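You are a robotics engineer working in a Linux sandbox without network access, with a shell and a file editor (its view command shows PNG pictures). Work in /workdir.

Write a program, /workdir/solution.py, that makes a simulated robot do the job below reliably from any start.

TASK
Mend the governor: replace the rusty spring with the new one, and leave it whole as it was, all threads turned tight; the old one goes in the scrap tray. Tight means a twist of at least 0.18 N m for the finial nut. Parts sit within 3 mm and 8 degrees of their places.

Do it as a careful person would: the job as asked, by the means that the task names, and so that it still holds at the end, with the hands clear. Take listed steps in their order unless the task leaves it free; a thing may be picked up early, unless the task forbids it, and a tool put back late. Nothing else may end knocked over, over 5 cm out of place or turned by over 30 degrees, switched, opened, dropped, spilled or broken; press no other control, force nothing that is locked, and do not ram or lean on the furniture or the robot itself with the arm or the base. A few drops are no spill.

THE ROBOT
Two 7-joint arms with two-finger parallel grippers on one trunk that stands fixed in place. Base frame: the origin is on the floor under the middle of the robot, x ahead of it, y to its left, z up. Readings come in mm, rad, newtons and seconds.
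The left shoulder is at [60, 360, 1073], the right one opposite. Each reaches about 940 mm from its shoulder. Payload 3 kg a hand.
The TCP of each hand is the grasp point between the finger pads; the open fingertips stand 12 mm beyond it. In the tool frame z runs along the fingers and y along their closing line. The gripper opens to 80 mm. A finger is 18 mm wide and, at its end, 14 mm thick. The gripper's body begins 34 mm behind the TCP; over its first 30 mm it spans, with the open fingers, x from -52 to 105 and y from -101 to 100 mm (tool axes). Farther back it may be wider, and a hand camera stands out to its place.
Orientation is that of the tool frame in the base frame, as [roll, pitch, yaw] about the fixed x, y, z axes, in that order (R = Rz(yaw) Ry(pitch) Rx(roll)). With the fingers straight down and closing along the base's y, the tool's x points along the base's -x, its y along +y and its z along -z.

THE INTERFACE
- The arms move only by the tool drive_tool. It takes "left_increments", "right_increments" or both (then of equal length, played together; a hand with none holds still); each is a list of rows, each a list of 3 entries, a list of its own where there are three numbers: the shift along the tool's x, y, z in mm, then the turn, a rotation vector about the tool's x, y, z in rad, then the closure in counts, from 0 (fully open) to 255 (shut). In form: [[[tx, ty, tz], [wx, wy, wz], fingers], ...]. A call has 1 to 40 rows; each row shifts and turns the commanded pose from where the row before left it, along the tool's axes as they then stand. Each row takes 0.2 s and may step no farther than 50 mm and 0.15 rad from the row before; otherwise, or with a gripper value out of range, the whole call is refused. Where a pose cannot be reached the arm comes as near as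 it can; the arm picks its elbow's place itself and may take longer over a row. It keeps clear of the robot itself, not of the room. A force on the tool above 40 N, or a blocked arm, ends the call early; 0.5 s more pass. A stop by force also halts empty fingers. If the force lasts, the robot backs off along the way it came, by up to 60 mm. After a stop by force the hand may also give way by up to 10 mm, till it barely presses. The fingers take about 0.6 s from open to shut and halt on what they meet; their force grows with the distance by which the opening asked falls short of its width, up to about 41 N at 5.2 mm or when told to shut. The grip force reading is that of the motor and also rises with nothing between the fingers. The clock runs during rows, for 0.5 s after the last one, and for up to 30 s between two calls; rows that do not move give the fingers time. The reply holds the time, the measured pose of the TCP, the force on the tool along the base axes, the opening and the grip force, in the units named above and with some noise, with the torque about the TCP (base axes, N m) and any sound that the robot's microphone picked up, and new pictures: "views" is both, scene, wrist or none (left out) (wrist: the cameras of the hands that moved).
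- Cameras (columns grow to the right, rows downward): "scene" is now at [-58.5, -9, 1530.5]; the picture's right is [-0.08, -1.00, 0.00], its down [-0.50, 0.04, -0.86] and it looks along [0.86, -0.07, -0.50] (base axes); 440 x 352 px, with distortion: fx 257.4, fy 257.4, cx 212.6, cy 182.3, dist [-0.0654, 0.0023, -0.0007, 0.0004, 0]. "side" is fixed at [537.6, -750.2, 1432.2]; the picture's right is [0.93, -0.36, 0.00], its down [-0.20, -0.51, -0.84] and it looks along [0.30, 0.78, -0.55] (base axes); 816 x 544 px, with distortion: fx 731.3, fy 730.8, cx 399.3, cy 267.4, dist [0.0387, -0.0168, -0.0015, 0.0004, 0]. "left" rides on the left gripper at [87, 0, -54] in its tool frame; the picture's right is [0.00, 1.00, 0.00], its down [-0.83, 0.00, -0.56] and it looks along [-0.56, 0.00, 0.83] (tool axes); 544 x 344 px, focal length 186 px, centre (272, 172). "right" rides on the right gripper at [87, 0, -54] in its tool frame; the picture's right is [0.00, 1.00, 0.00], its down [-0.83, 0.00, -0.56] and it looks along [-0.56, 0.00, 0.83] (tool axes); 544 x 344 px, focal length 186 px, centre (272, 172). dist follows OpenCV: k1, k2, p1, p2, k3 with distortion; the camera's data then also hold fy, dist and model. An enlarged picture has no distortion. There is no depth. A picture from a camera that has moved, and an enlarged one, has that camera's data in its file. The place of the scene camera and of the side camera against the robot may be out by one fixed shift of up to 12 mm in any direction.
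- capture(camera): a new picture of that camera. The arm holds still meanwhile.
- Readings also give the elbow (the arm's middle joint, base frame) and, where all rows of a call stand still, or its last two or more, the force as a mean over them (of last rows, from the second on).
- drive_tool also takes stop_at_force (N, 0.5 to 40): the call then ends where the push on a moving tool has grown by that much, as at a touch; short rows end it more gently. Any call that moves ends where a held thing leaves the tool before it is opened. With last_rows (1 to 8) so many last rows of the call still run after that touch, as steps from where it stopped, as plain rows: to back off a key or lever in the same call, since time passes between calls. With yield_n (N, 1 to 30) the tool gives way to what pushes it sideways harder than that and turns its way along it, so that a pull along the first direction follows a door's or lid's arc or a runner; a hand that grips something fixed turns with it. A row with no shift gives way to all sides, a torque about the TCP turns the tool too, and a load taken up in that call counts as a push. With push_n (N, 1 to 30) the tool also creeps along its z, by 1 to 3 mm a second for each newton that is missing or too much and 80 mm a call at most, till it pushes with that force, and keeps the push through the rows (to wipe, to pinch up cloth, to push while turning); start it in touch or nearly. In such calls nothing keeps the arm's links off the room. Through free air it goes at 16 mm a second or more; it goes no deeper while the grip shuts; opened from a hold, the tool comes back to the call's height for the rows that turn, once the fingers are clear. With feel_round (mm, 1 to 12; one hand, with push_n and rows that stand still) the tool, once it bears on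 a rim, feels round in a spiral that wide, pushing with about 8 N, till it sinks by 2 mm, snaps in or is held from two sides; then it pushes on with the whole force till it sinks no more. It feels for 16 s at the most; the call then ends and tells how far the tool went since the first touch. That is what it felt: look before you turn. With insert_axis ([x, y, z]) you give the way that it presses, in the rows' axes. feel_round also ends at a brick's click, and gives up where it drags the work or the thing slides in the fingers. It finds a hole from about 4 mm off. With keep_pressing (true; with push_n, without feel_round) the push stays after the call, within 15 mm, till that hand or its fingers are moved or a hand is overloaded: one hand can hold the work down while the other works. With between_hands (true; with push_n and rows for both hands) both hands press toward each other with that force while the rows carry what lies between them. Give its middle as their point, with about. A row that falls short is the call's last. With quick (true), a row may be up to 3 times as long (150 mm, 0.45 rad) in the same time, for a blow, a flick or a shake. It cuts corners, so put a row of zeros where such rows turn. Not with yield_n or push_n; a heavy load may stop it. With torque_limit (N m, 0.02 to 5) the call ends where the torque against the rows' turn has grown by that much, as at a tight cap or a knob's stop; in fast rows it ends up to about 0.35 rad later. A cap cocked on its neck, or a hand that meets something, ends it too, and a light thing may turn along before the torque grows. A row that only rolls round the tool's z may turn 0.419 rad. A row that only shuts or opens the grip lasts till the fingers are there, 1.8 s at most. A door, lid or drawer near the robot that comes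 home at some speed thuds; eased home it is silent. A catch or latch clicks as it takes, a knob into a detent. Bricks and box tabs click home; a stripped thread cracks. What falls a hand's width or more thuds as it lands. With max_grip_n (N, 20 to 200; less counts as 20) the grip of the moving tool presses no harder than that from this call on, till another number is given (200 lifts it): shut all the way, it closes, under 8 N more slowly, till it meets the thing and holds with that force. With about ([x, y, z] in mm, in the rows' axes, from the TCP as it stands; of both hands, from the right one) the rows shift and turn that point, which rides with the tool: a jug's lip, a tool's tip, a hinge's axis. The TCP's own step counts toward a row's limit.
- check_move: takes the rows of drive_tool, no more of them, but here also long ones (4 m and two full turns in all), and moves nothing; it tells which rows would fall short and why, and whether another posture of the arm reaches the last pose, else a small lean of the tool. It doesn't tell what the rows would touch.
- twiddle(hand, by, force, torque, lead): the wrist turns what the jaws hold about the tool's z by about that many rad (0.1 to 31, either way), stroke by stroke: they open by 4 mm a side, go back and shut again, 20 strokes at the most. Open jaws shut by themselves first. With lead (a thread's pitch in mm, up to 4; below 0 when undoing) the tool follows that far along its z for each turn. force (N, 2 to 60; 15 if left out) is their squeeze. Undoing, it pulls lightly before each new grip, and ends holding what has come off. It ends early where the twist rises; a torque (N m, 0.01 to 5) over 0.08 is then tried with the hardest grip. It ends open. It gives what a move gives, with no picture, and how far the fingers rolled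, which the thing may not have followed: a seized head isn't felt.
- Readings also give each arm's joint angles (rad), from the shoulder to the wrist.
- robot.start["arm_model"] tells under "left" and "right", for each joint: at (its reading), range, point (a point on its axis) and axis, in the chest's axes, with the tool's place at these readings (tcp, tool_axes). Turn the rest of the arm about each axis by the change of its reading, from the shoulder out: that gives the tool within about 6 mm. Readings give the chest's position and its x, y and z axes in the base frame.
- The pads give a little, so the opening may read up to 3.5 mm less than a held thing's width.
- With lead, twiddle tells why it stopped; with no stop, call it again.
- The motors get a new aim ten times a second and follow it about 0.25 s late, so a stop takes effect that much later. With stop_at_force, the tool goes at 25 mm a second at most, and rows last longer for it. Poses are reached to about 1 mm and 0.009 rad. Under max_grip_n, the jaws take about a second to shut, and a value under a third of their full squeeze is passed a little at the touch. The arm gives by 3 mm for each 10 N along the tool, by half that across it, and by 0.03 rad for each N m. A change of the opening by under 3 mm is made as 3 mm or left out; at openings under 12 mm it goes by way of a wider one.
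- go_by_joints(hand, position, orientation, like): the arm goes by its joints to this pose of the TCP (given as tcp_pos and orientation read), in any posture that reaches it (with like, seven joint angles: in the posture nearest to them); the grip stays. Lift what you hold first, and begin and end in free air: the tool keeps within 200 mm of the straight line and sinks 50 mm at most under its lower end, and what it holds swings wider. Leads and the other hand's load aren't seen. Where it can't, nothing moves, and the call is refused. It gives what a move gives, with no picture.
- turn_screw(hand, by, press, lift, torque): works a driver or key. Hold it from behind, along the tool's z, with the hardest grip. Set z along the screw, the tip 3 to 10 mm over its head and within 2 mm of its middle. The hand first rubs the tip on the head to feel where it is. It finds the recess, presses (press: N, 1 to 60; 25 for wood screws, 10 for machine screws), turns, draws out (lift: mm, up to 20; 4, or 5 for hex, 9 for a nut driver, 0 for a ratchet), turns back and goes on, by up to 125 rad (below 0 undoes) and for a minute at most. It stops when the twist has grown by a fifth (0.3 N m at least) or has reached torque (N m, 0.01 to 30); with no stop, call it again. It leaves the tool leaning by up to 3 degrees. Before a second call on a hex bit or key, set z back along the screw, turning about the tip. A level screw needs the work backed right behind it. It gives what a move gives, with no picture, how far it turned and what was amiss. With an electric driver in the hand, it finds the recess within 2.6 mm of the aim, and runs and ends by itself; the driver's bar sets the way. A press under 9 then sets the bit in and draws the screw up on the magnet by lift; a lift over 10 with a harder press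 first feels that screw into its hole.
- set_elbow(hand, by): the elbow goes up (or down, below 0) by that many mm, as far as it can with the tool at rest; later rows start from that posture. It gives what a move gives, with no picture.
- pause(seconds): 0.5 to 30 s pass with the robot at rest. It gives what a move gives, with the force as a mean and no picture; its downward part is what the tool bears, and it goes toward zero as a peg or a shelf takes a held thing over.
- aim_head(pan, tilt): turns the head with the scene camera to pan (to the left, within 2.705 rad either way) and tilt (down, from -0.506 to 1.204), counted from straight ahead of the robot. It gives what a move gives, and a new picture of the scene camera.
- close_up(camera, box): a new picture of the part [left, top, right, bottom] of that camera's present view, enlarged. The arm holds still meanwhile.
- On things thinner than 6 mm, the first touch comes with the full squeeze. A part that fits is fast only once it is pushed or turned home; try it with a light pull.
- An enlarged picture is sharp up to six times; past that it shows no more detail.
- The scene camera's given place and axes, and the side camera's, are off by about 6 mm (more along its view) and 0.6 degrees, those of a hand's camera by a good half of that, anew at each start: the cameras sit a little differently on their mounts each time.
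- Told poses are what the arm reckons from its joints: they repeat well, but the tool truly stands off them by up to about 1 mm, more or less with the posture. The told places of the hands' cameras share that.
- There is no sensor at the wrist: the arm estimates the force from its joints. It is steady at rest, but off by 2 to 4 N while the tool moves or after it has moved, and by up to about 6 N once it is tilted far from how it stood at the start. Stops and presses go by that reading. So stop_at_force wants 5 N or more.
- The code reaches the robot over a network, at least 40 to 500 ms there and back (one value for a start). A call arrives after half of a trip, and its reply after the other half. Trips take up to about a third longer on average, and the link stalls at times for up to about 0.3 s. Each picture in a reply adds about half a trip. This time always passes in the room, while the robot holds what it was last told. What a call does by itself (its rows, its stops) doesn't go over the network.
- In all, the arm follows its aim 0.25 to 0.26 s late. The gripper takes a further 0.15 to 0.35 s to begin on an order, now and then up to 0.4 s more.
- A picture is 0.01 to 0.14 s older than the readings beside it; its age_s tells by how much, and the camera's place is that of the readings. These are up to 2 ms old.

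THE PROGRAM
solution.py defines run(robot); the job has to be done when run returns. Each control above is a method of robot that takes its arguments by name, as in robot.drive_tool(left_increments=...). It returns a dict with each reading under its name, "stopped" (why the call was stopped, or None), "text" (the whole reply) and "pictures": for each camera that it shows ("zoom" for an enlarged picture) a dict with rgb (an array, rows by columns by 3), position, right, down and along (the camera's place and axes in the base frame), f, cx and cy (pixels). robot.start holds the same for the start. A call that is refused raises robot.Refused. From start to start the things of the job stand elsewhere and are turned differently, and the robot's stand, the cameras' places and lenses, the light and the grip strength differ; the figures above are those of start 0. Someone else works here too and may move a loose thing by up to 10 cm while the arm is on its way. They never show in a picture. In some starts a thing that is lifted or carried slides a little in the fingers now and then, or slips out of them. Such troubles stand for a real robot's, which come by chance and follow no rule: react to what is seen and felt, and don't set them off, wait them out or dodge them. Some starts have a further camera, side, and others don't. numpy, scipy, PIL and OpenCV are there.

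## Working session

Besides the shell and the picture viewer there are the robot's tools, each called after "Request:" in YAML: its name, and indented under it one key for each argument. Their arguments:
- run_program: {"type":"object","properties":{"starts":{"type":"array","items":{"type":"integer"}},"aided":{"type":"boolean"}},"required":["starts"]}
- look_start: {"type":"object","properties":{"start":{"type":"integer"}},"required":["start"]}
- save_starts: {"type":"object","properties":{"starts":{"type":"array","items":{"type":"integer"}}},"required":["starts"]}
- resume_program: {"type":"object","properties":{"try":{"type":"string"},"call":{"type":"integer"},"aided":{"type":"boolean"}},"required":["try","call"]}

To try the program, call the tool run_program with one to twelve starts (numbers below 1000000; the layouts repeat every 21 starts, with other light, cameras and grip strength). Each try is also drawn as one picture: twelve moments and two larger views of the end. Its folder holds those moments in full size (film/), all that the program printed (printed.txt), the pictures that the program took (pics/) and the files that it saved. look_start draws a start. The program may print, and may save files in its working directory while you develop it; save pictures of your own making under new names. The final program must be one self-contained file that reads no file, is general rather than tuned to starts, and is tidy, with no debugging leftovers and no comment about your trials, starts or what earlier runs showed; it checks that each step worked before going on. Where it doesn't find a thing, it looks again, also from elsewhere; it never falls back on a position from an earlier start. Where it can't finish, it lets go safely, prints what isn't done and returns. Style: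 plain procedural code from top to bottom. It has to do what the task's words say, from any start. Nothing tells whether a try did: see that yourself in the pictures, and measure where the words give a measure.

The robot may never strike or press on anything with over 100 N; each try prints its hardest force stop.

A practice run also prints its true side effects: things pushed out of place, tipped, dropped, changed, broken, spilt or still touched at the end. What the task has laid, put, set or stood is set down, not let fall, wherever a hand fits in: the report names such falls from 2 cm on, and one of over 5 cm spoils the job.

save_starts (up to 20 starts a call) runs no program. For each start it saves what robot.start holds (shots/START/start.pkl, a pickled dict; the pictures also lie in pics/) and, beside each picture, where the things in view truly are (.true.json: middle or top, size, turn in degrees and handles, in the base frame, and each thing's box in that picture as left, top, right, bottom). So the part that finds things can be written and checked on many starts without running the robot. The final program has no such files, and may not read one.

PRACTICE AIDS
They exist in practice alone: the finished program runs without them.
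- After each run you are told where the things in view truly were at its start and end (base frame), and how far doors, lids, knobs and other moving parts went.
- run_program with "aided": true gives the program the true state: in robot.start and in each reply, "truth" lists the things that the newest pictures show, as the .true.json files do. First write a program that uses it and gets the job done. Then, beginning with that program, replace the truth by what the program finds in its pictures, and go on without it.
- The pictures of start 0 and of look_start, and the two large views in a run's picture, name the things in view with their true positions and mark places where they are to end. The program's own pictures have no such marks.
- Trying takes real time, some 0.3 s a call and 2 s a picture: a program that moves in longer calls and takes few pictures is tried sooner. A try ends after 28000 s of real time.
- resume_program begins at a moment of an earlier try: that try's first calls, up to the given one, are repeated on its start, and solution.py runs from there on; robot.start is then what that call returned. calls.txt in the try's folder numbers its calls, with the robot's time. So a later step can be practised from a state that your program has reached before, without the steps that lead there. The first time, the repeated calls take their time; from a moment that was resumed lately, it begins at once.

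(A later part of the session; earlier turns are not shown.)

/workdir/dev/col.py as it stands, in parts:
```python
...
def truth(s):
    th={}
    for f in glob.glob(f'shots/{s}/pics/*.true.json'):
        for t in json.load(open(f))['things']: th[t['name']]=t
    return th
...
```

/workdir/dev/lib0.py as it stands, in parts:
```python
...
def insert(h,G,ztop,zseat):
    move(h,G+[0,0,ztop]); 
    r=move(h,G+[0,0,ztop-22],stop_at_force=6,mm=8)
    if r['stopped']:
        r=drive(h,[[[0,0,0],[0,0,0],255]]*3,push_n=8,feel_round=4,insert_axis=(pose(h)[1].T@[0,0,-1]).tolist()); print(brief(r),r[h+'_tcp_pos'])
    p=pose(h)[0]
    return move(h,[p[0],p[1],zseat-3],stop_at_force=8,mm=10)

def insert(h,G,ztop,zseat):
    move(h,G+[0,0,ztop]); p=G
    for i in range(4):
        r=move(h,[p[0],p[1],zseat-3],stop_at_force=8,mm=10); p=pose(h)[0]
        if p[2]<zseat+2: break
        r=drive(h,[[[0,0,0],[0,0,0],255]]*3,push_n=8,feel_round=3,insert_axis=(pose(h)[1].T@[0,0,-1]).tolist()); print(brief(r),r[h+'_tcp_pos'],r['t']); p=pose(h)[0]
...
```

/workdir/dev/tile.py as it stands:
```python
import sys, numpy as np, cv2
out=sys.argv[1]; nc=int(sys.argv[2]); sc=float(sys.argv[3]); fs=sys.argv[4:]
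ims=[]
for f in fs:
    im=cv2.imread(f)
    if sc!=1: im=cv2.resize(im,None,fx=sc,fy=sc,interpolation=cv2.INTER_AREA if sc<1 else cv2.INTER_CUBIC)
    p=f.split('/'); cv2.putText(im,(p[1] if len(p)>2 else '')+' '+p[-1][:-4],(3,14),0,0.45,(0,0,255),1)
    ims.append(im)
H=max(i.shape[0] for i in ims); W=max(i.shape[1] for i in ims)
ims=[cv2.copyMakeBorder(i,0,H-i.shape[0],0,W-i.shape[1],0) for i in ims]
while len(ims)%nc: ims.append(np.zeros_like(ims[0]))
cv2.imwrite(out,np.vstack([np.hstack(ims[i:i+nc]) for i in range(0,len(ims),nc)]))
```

View /workdir/v/a.png

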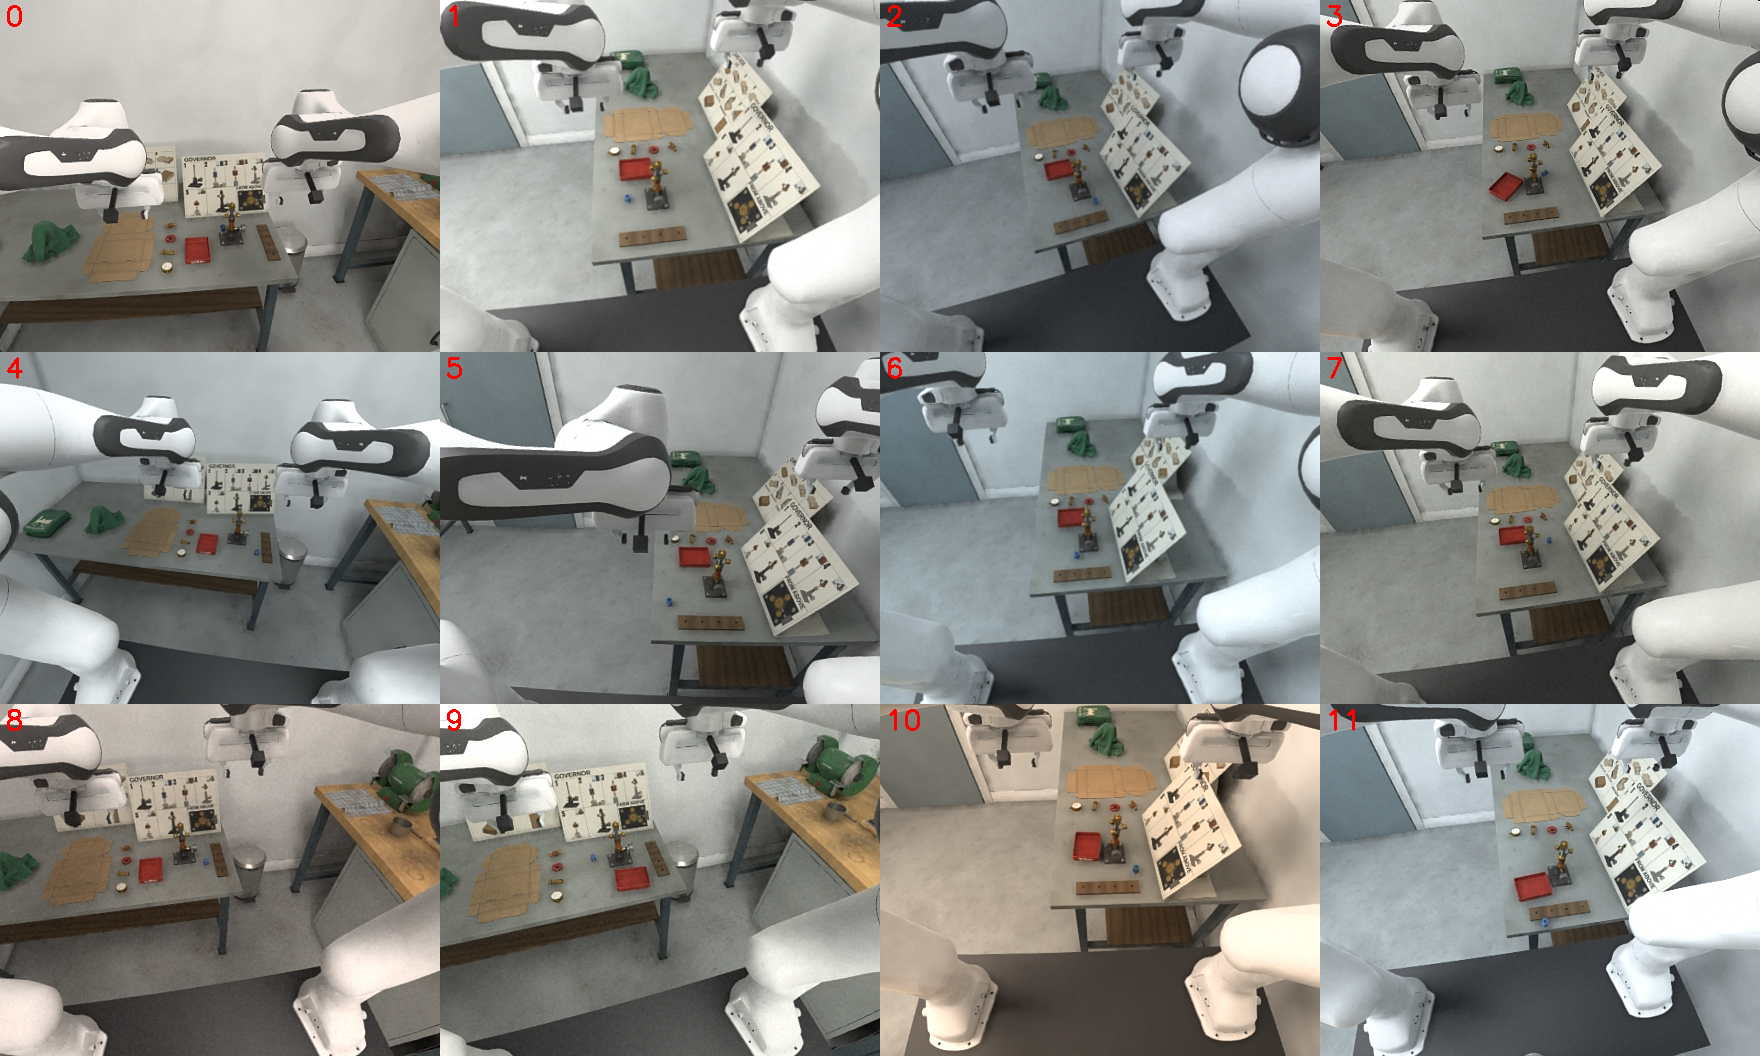

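View /workdir/v/b.png

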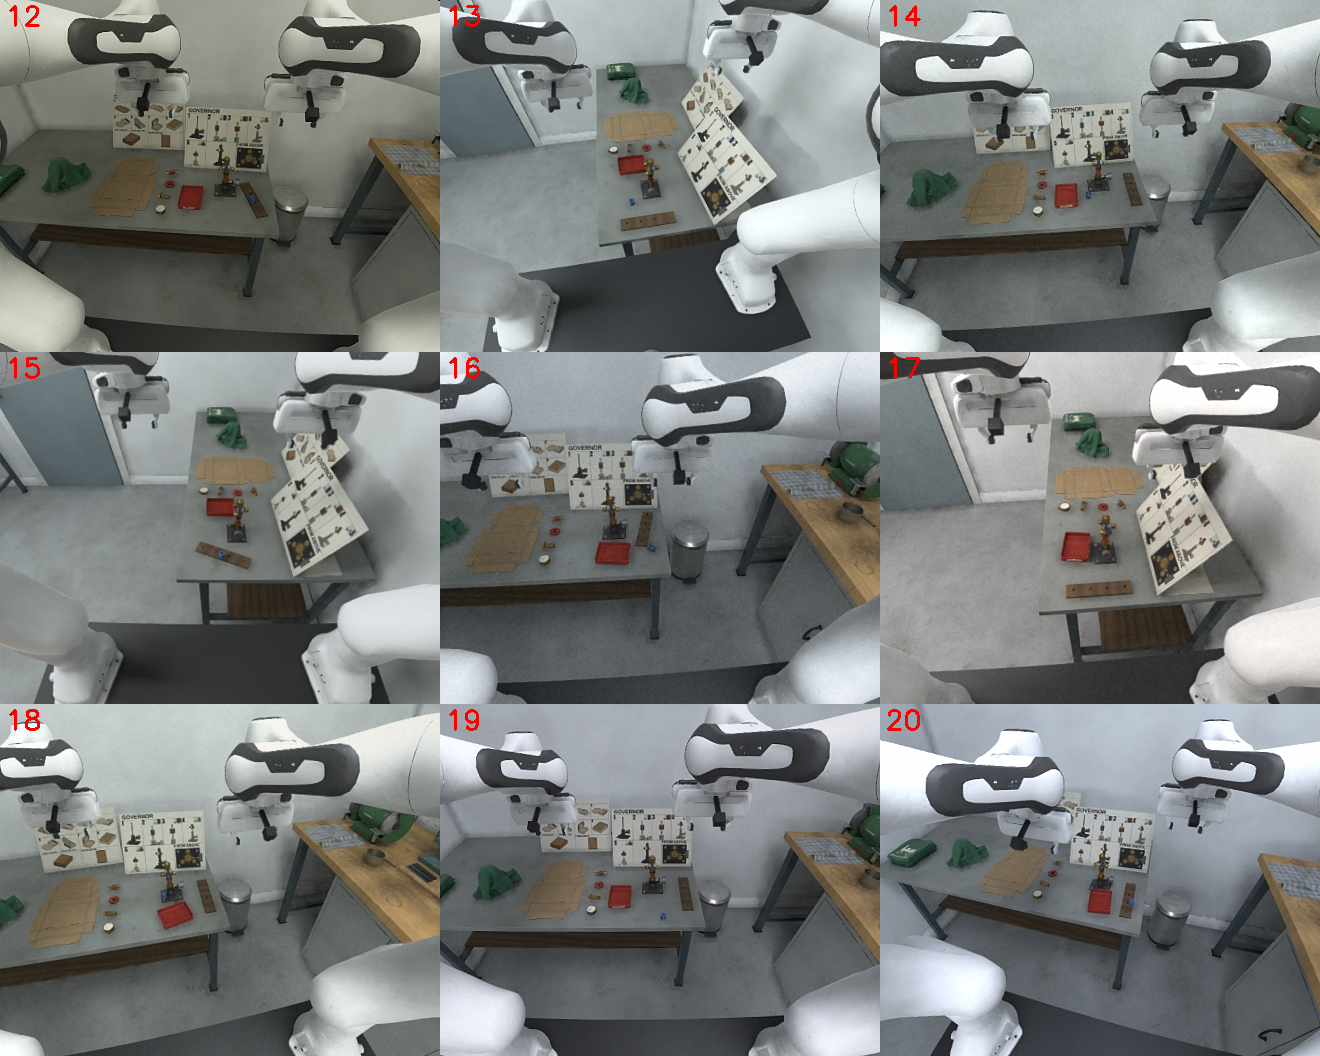

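```bash
cd /workdir; for d in runs/*; do echo $d $(ls $d/pics/*.png 2>/dev/null | wc -l); done; ls runs/003_start1/pics runs/004_start1/pics runs/005_start0/pics | grep png | tr '\n' ' '; python3 dev/tile.py v/a.png 3 1 $(ls runs/003_start1/pics/*zoom.png runs/004_start1/pics/*zoom.png | head -9)
```

```text
runs/003_start1 5
runs/004_start1 13
runs/005_start0 7
runs/006_start1 8
runs/007_start1 6
runs/008_start1 5
runs/009_start1 9
runs/010_start1 4
runs/011_start1 7
runs/012_start1 9
runs/013_start1 9
runs/014_start1 3
runs/015_start1 5
runs/016_start1 25
runs/017_start1 9
000_left.png 000_right.png 000_scene.png 000_side.png 001_zoom.png 000_left.png 000_right.png 000_scene.png 000_side.png 001_zoom.png 002_zoom.png 003_zoom.png 004_zoom.png 005_zoom.png 006_zoom.png 007_zoom.png 008_zoom.png 009_zoom.png 000_left.png 000_right.png 000_scene.png 000_side.png 004_zoom.png 007_zoom.png 008_right.png 
```

View /workdir/v/a.png

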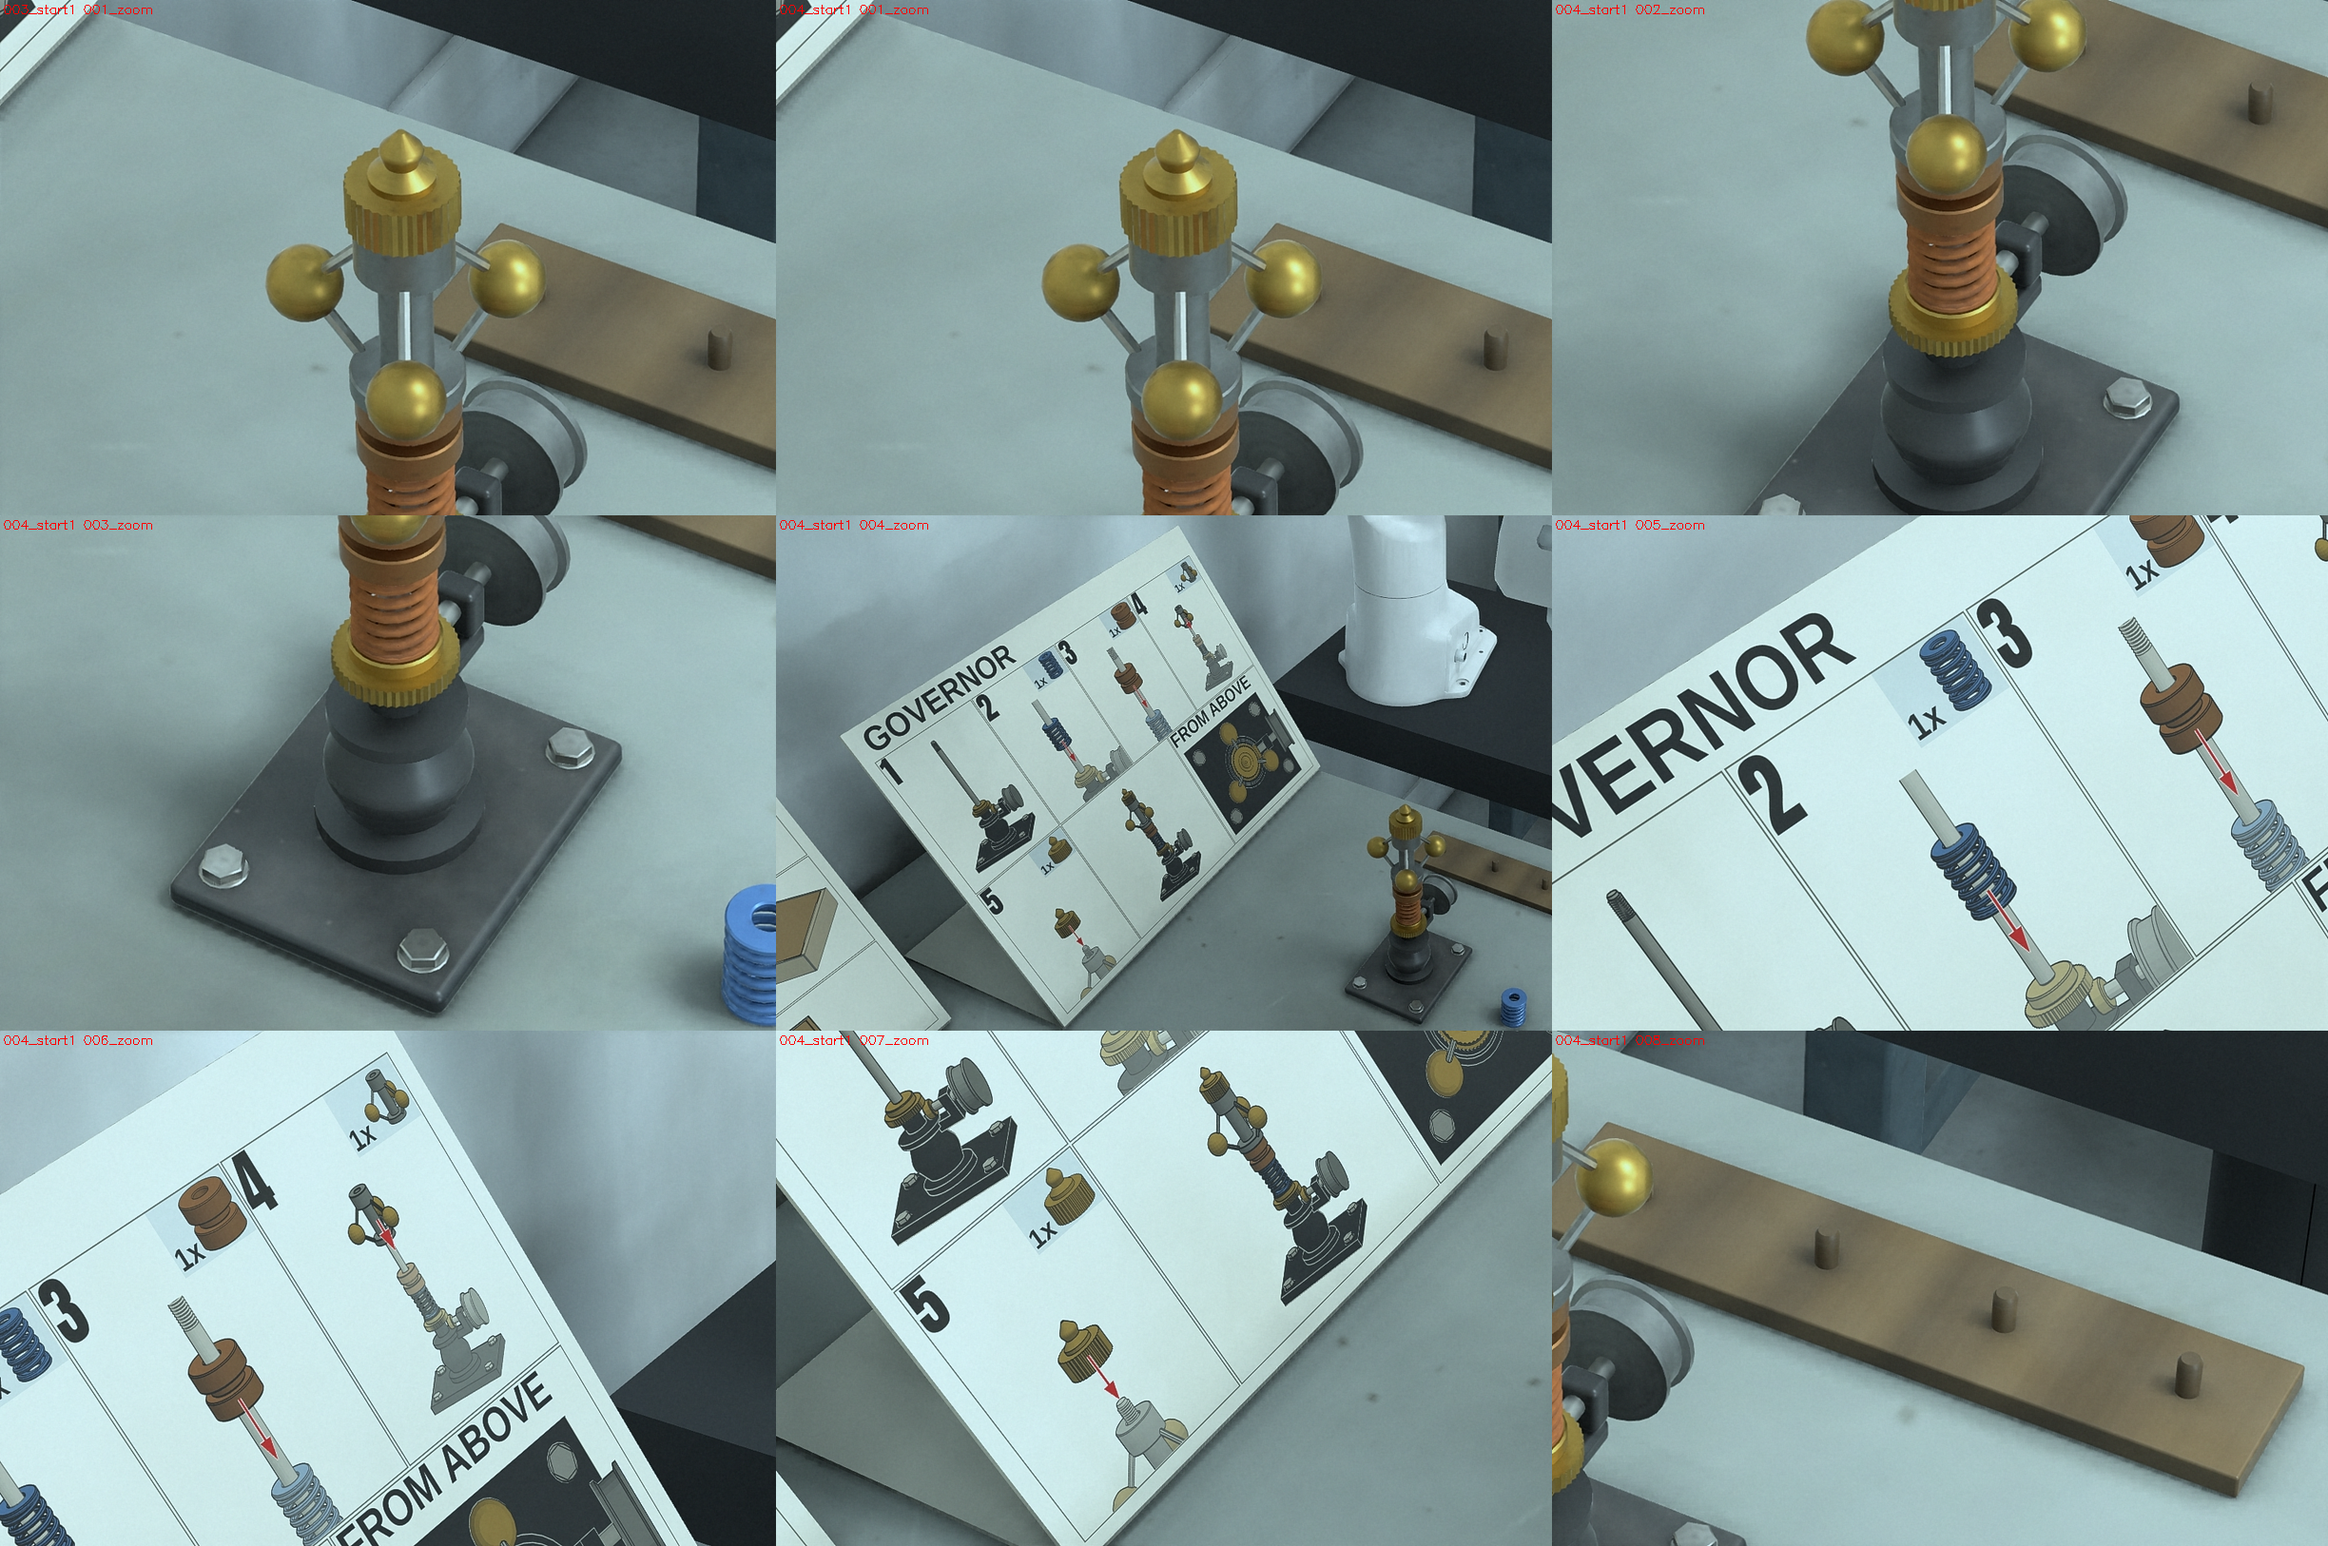

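```bash
cd /workdir; mkdir -p dev/src; python3 - <<'E'
import pickle
d=pickle.load(open('shots/1/start.pkl','rb'))
print(list(d.keys()))
for c,p in d['pictures'].items(): print(c,{k:(v if k!='rgb' else v.shape) for k,v in p.items()})
E
grep -h "fall short" runs/*/printed.txt | head -5 | cut -c1-600; head -5 runs/013_start1/calls.txt; cat runs/013_start1/pics/098_zoom.json
```

```text
['stopped', 'text', 't', 'left_tcp_pos', 'left_orientation', 'left_contact_force', 'left_moment', 'left_grip_width', 'left_grip_force', 'left_joint angles', 'left_elbow', 'right_tcp_pos', 'right_orientation', 'right_contact_force', 'right_moment', 'right_grip_width', 'right_grip_force', 'right_joint angles', 'right_elbow', 'chest position', 'chest axes', 'head pan, tilt', 'pictures', 'arm_model']
scene {'position': array([ -75.5,  -12.1, 1497.7]), 'right': array([-0.1354, -0.9908,  0.    ]), 'down': array([-0.7503,  0.1026, -0.653 ]), 'along': array([ 0.647 , -0.0884, -0.7573]), 'f': 257.4, 'cx': 212.6, 'cy': 182.3, 'fy': 257.4, 'dist': array([-0.0654,  0.0023, -0.0007,  0.0004,  0.    ]), 'model': 'radial', 'age_s': 0.028, 'rgb': (352, 440, 3)}
right {'position': array([ 486.9, -343.8, 1248.9]), 'right': array([-2.e-03,  1.e+00,  5.e-04]), 'down': array([0.8277, 0.0013, 0.5612]), 'along': array([ 0.5612,  0.0016, -0.8277]), 'f': 185.8, 'cx': 272.0, 'cy': 172.0, 'age_s': 0.028, 'rgb': (344, 544, 3)}
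left {'position': array([ 426.6,   89.9, 1183.4]), 'right': array([1.e-04, 1.e+00, 1.e-03]), 'down': array([ 8.276e-01, -6.000e-04,  5.613e-01]), 'along': array([ 5.613e-01,  8.000e-04, -8.276e-01]), 'f': 185.8, 'cx': 272.0, 'cy': 172.0, 'age_s': 0.048, 'rgb': (344, 544, 3)}
side {'position': array([1093.5,  261.3, 1500.5]), 'right': array([-0.4695,  0.8829,  0.    ]), 'down': array([ 0.5511,  0.2931, -0.7812]), 'along': array([-0.6898, -0.3668, -0.6242]), 'f': 685.8, 'cx': 399.3, 'cy': 267.4, 'fy': 685.4, 'dist': array([ 0.0387, -0.0168, -0.0015,  0.0004,  0.    ]), 'model': 'radial', 'age_s': 0.102, 'rgb': (544, 816, 3)}
{'stopped': None, 'text': 'left hand would fall short: row 3 (row 3: joint 1, 2 at its end (1 is at the shoulder); short by 128.0 mm and 0.0 rad; another posture of the arm reaches the last pose)', 'left hand would fall short': 'row 3 (row 3: joint 1, 2 at its end (1 is at the shoulder); short by 128.0 mm and 0.0 rad; another posture of the arm reaches the last pose)', 'truth': [{'name': 'spring', 'centre': [498.0, 6.0, 754.0], 'size': [22.0, 22.0, 28.0], 'yaw': -159.0, 'tilt': 0, 'foot_top_z': [740.0, 768.0]}, {'name': 'governor sleeve', 'centre': [495.0, -100.0, 850.0], 'size': [26.0, 26.0, 
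1 0.1 s check_move
2 3.8 s drive_tool
3 4.6 s drive_tool
4 4.7 s capture
5 5.8 s drive_tool
{"position": [1093.5, 261.3, 1500.5], "right": [-0.4695, 0.8829, 0.0], "down": [0.5511, 0.2931, -0.7812], "along": [-0.6898, -0.3668, -0.6242], "f": 2771.5, "cx": 522.1, "cy": 126.9, "age_s": 0.058}
```

```bash
cd /workdir; cat > dev/src/10_head.py <<'E'
"""Mends the governor: the rusty spring comes out, the new one goes in, the nut is turned tight.

Lengths are in mm, forces in N. A pose is a 4x4 matrix in the base frame. A part's own frame
has its origin in the middle of its foot and z along its bore.
"""
from itertools import product
from types import SimpleNamespace

import cv2
import numpy as np
from scipy import ndimage
from scipy.spatial import cKDTree
from scipy.spatial.transform import Rotation

UP = np.array([0.0, 0.0, 1.0])

# The parts: colour, the height of the foot over the bench when assembled, the length, and the
# radius and height at which the fingers take them.
PARTS = {
    "rusty spring": SimpleNamespace(colour="copper", seat=72, length=28, radius=11.0, hold=25),
    "new spring": SimpleNamespace(colour="blue", seat=72, length=28, radius=11.0, hold=25),
    "sleeve": SimpleNamespace(colour="copper", seat=100, length=20, radius=13.0, hold=20),
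    "head": SimpleNamespace(colour="brass", seat=120, length=52, radius=12.0, hold=53),
    "nut": SimpleNamespace(colour="brass", seat=172, length=26, radius=13.5, hold=14),
}
SPINDLE_TIP = 182       # over the bench
HUES = {"brass": (30, 52), "copper": (12, 31), "warm": (14, 52), "red": (-14, 12), "blue": (200, 232)}
E
cat > dev/src/20_geom.py <<'E'


# ---------------------------------------------------------------- geometry

def pose_at(place=(0, 0, 0), turn=(0, 0, 0)):
    pose = np.eye(4)
    pose[:3, :3] = Rotation.from_rotvec(turn).as_matrix()
    pose[:3, 3] = place
    return pose


def carried(pose, points):
    """The points of a thing that stands at this pose."""
    return points @ pose[:3, :3].T + pose[:3, 3]


def shifted(pose, shift):
    moved = pose.copy()
    moved[:3, 3] += shift
    return moved


def hand_pose(place, heading, tilt):
    """The tool with its camera toward the heading and its fingers leaning that way (degrees)."""
    turned = pose_at(place, UP * np.radians(heading))
    return turned @ pose_at(turn=(0, -np.radians(tilt), 0)) @ pose_at(turn=(np.pi, 0, 0))


def leaning(axis):
    """The shortest turn that takes the vertical to this axis."""
    normal = np.cross(UP, axis)
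    return normal / (np.linalg.norm(normal) + 1e-12) * np.arctan2(np.linalg.norm(normal), axis[2])


def wrapped(angle, period=2 * np.pi):
    return (angle + period / 2) % period - period / 2


def ring(radius, height, count=24):
    angles = np.arange(count) * 2 * np.pi / count
    return np.column_stack([radius * np.cos(angles), radius * np.sin(angles), np.full(count, height)])


def lattice(*axes):
    return np.stack(np.meshgrid(*axes, indexing="ij"), axis=-1).astype(float)
E
cat > dev/t_coarse.py <<'E'
import sys,pickle,time; sys.path.insert(0,'dev')
for f in ('10_head','20_geom'): exec(open(f'dev/src/{f}.py').read())
from col import truth
np.set_printoptions(precision=2,suppress=True,linewidth=200)
def pixels(view, points):
    local = (points - view["position"]) @ np.array([view["right"], view["down"], view["along"]]).T
    flat = local[..., :2] / np.maximum(local[..., 2:], 1.0)
    if "dist" in view:
        square = np.minimum((flat ** 2).sum(-1, keepdims=True), 2.0)
        flat = flat * (1 + view["dist"][0] * square + view["dist"][1] * square ** 2)
    return flat * view["f"] + [view["cx"], view["cy"]]
def sampled(image, places, outside=0.0):
    flat = places.reshape(-1, 2)
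    values = ndimage.map_coordinates(image, [flat[:, 1], flat[:, 0]], order=1, cval=outside)
    return values.reshape(places.shape[:-1])
def balance(rgb):
    rgb=rgb.reshape(-1,3)+1.0
    return np.median(rgb/rgb.mean(1,keepdims=True),0)
def tint(view,colour):
    hsv=cv2.cvtColor((cv2.GaussianBlur(view['rgb'].astype(np.float32),(0,0),0.6)/view['gain']/255+0.02).astype(np.float32),cv2.COLOR_RGB2HSV)
    low,high=HUES[colour]
    off=np.abs(wrapped(hsv[...,0]-(low+high)/2,360))-(high-low)/2
    return np.clip(1-off/6,0,1)*np.clip((hsv[...,1]-0.15)/0.35,0,1)
def coarse(views):
    step=7
    grid=lattice(np.arange(250,1000,step),np.arange(-550,550,step),np.arange(650,1060,step))
    n=grid.shape[2]-30
    tot=[]
    for v in views:
        w=tint(v,'warm'); ridge=cv2.GaussianBlur(w,(0,0),1.0)-cv2.GaussianBlur(w,(0,0),10)
        val=v['rgb'].mean(2).astype(np.float32); dark=np.clip(1-cv2.GaussianBlur(val,(0,0),1.0)/cv2.GaussianBlur(val,(0,0),15),-.3,.5)*(1-w)
        px=pixels(v,grid); R=sampled(ridge,px); D=sampled(dark,px)
        lay=lambda V,a,b: np.mean([V[:,:,k:k+n] for k in range(round(a/step),round(b/step)+1)],0)
        sc=np.cbrt(np.maximum(lay(R,70,119),0)*np.maximum(lay(R,175,189),0)*np.maximum(lay(D,0,42),0))
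        tot.append(ndimage.uniform_filter(ndimage.maximum_filter(sc,3),3))
    T=np.sum(tot,0)
    i=np.unravel_index(T.argmax(),T.shape); best=grid[i]
    far=np.linalg.norm(grid[:,:,:n,:2]-best[:2],axis=-1)>80
    return best,T.max(),T[far].max(),np.array([t[i] for t in tot])
for s in range(41):
    d=pickle.load(open(f'shots/{s}/start.pkl','rb')); vs=[d['pictures'][c] for c in('scene','left','right')]
    for v in vs: v['gain']=balance(v['rgb'])
    t=time.time(); b,m,m2,e=coarse(vs); g=np.array(truth(s)['finial nut']['centre']); g[2]=740
    print(s,b-g,round(m,2),round(m2,2),e,round(time.time()-t,1))
E
python3 dev/t_coarse.py
```

```text
0 [-11.  -3.   1.] 1.86 0.67 [0.64 0.59 0.62] 0.5
1 [ -7.  -2. -13.] 1.45 0.56 [0.51 0.43 0.52] 0.4
2 [0. 6. 1.] 1.52 0.56 [0.53 0.5  0.5 ] 0.4
3 [ 6. -2. -6.] 1.49 0.59 [0.54 0.41 0.54] 0.4
4 [ -3.   1. -13.] 1.78 0.74 [0.59 0.58 0.61] 0.4
5 [  6.   0. -13.] 1.74 0.93 [0.6  0.6  0.54] 0.4
6 [-1.  4. -6.] 1.55 0.57 [0.54 0.5  0.51] 0.4
7 [-1. -2. -6.] 1.54 0.71 [0.52 0.5  0.53] 0.4
8 [ 11.   1. -34.] 1.32 0.7 [0.56 0.15 0.61] 0.4
9 [ 4. -4.  1.] 1.76 0.65 [0.58 0.58 0.6 ] 0.4
10 [-8. -2.  1.] 1.45 0.69 [0.49 0.41 0.55] 0.4
11 [ 8.  0. -6.] 1.49 0.64 [0.63 0.38 0.48] 0.4
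12 [4. 8. 1.] 1.75 0.65 [0.63 0.61 0.5 ] 0.4
13 [ 8. -2. -6.] 1.39 0.55 [0.52 0.33 0.54] 0.4
14 [-3. -4.  1.] 1.86 0.7 [0.63 0.6  0.63] 0.4
15 [6. 5. 1.] 1.41 0.67 [0.5  0.43 0.49] 0.4
16 [-3.  6.  1.] 1.86 0.83 [0.64 0.61 0.61] 0.4
17 [-15.  -2.   1.] 1.54 0.68 [0.44 0.54 0.56] 0.4
18 [ 4. -6.  1.] 1.79 0.69 [0.6  0.56 0.63] 0.4
19 [-3.  1.  1.] 1.82 0.78 [0.62 0.59 0.61] 0.4
20 [ -3.   4. -13.] 1.81 0.72 [0.64 0.6  0.57] 0.4
21 [ 3.  4. -6.] 1.75 1.0 [0.58 0.58 0.59] 0.4
22 [ 7. -2.  1.] 1.39 0.55 [0.52 0.35 0.52] 0.4
23 [  7.  -1. -20.] 1.4 0.75 [0.49 0.4  0.51] 0.4
24 [-1.  5. -6.] 1.47 0.57 [0.52 0.5  0.46] 0.4
25 [  4.   1. -20.] 1.79 0.64 [0.6  0.6  0.59] 0.4
26 [ 6. -7. -6.] 1.32 0.61 [0.55 0.29 0.47] 0.4
27 [-1. -3. -6.] 1.49 0.59 [0.53 0.44 0.52] 0.4
28 [ -1.  -2. -13.] 1.58 0.58 [0.55 0.51 0.51] 0.4
29 [-3. -6. -6.] 1.82 0.62 [0.63 0.58 0.62] 0.4
30 [-3. -4. -6.] 1.77 0.64 [0.58 0.55 0.63] 0.4
31 [  6.  -2. -20.] 1.38 0.59 [0.47 0.42 0.49] 0.4
32 [  8.   7. -13.] 1.44 0.6 [0.57 0.39 0.48] 0.4
33 [ -3.   1. -13.] 1.86 0.66 [0.62 0.62 0.62] 0.4
34 [ 15.   5. -13.] 1.06 0.54 [0.57 0.   0.49] 0.4
35 [-3. -4. -6.] 1.83 0.65 [0.62 0.59 0.63] 0.4
36 [-8.  5. -6.] 1.56 1.1 [0.49 0.57 0.5 ] 0.4
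37 [-10.  -1.   8.] 1.65 0.64 [0.58 0.53 0.54] 0.4
38 [-8. -2. -6.] 1.49 0.68 [0.53 0.46 0.5 ] 0.4
39 [ 4.  8. -6.] 1.78 0.62 [0.59 0.59 0.6 ] 0.3
40 [ 4.  1. -6.] 1.8 0.65 [0.63 0.59 0.58] 0.4
```

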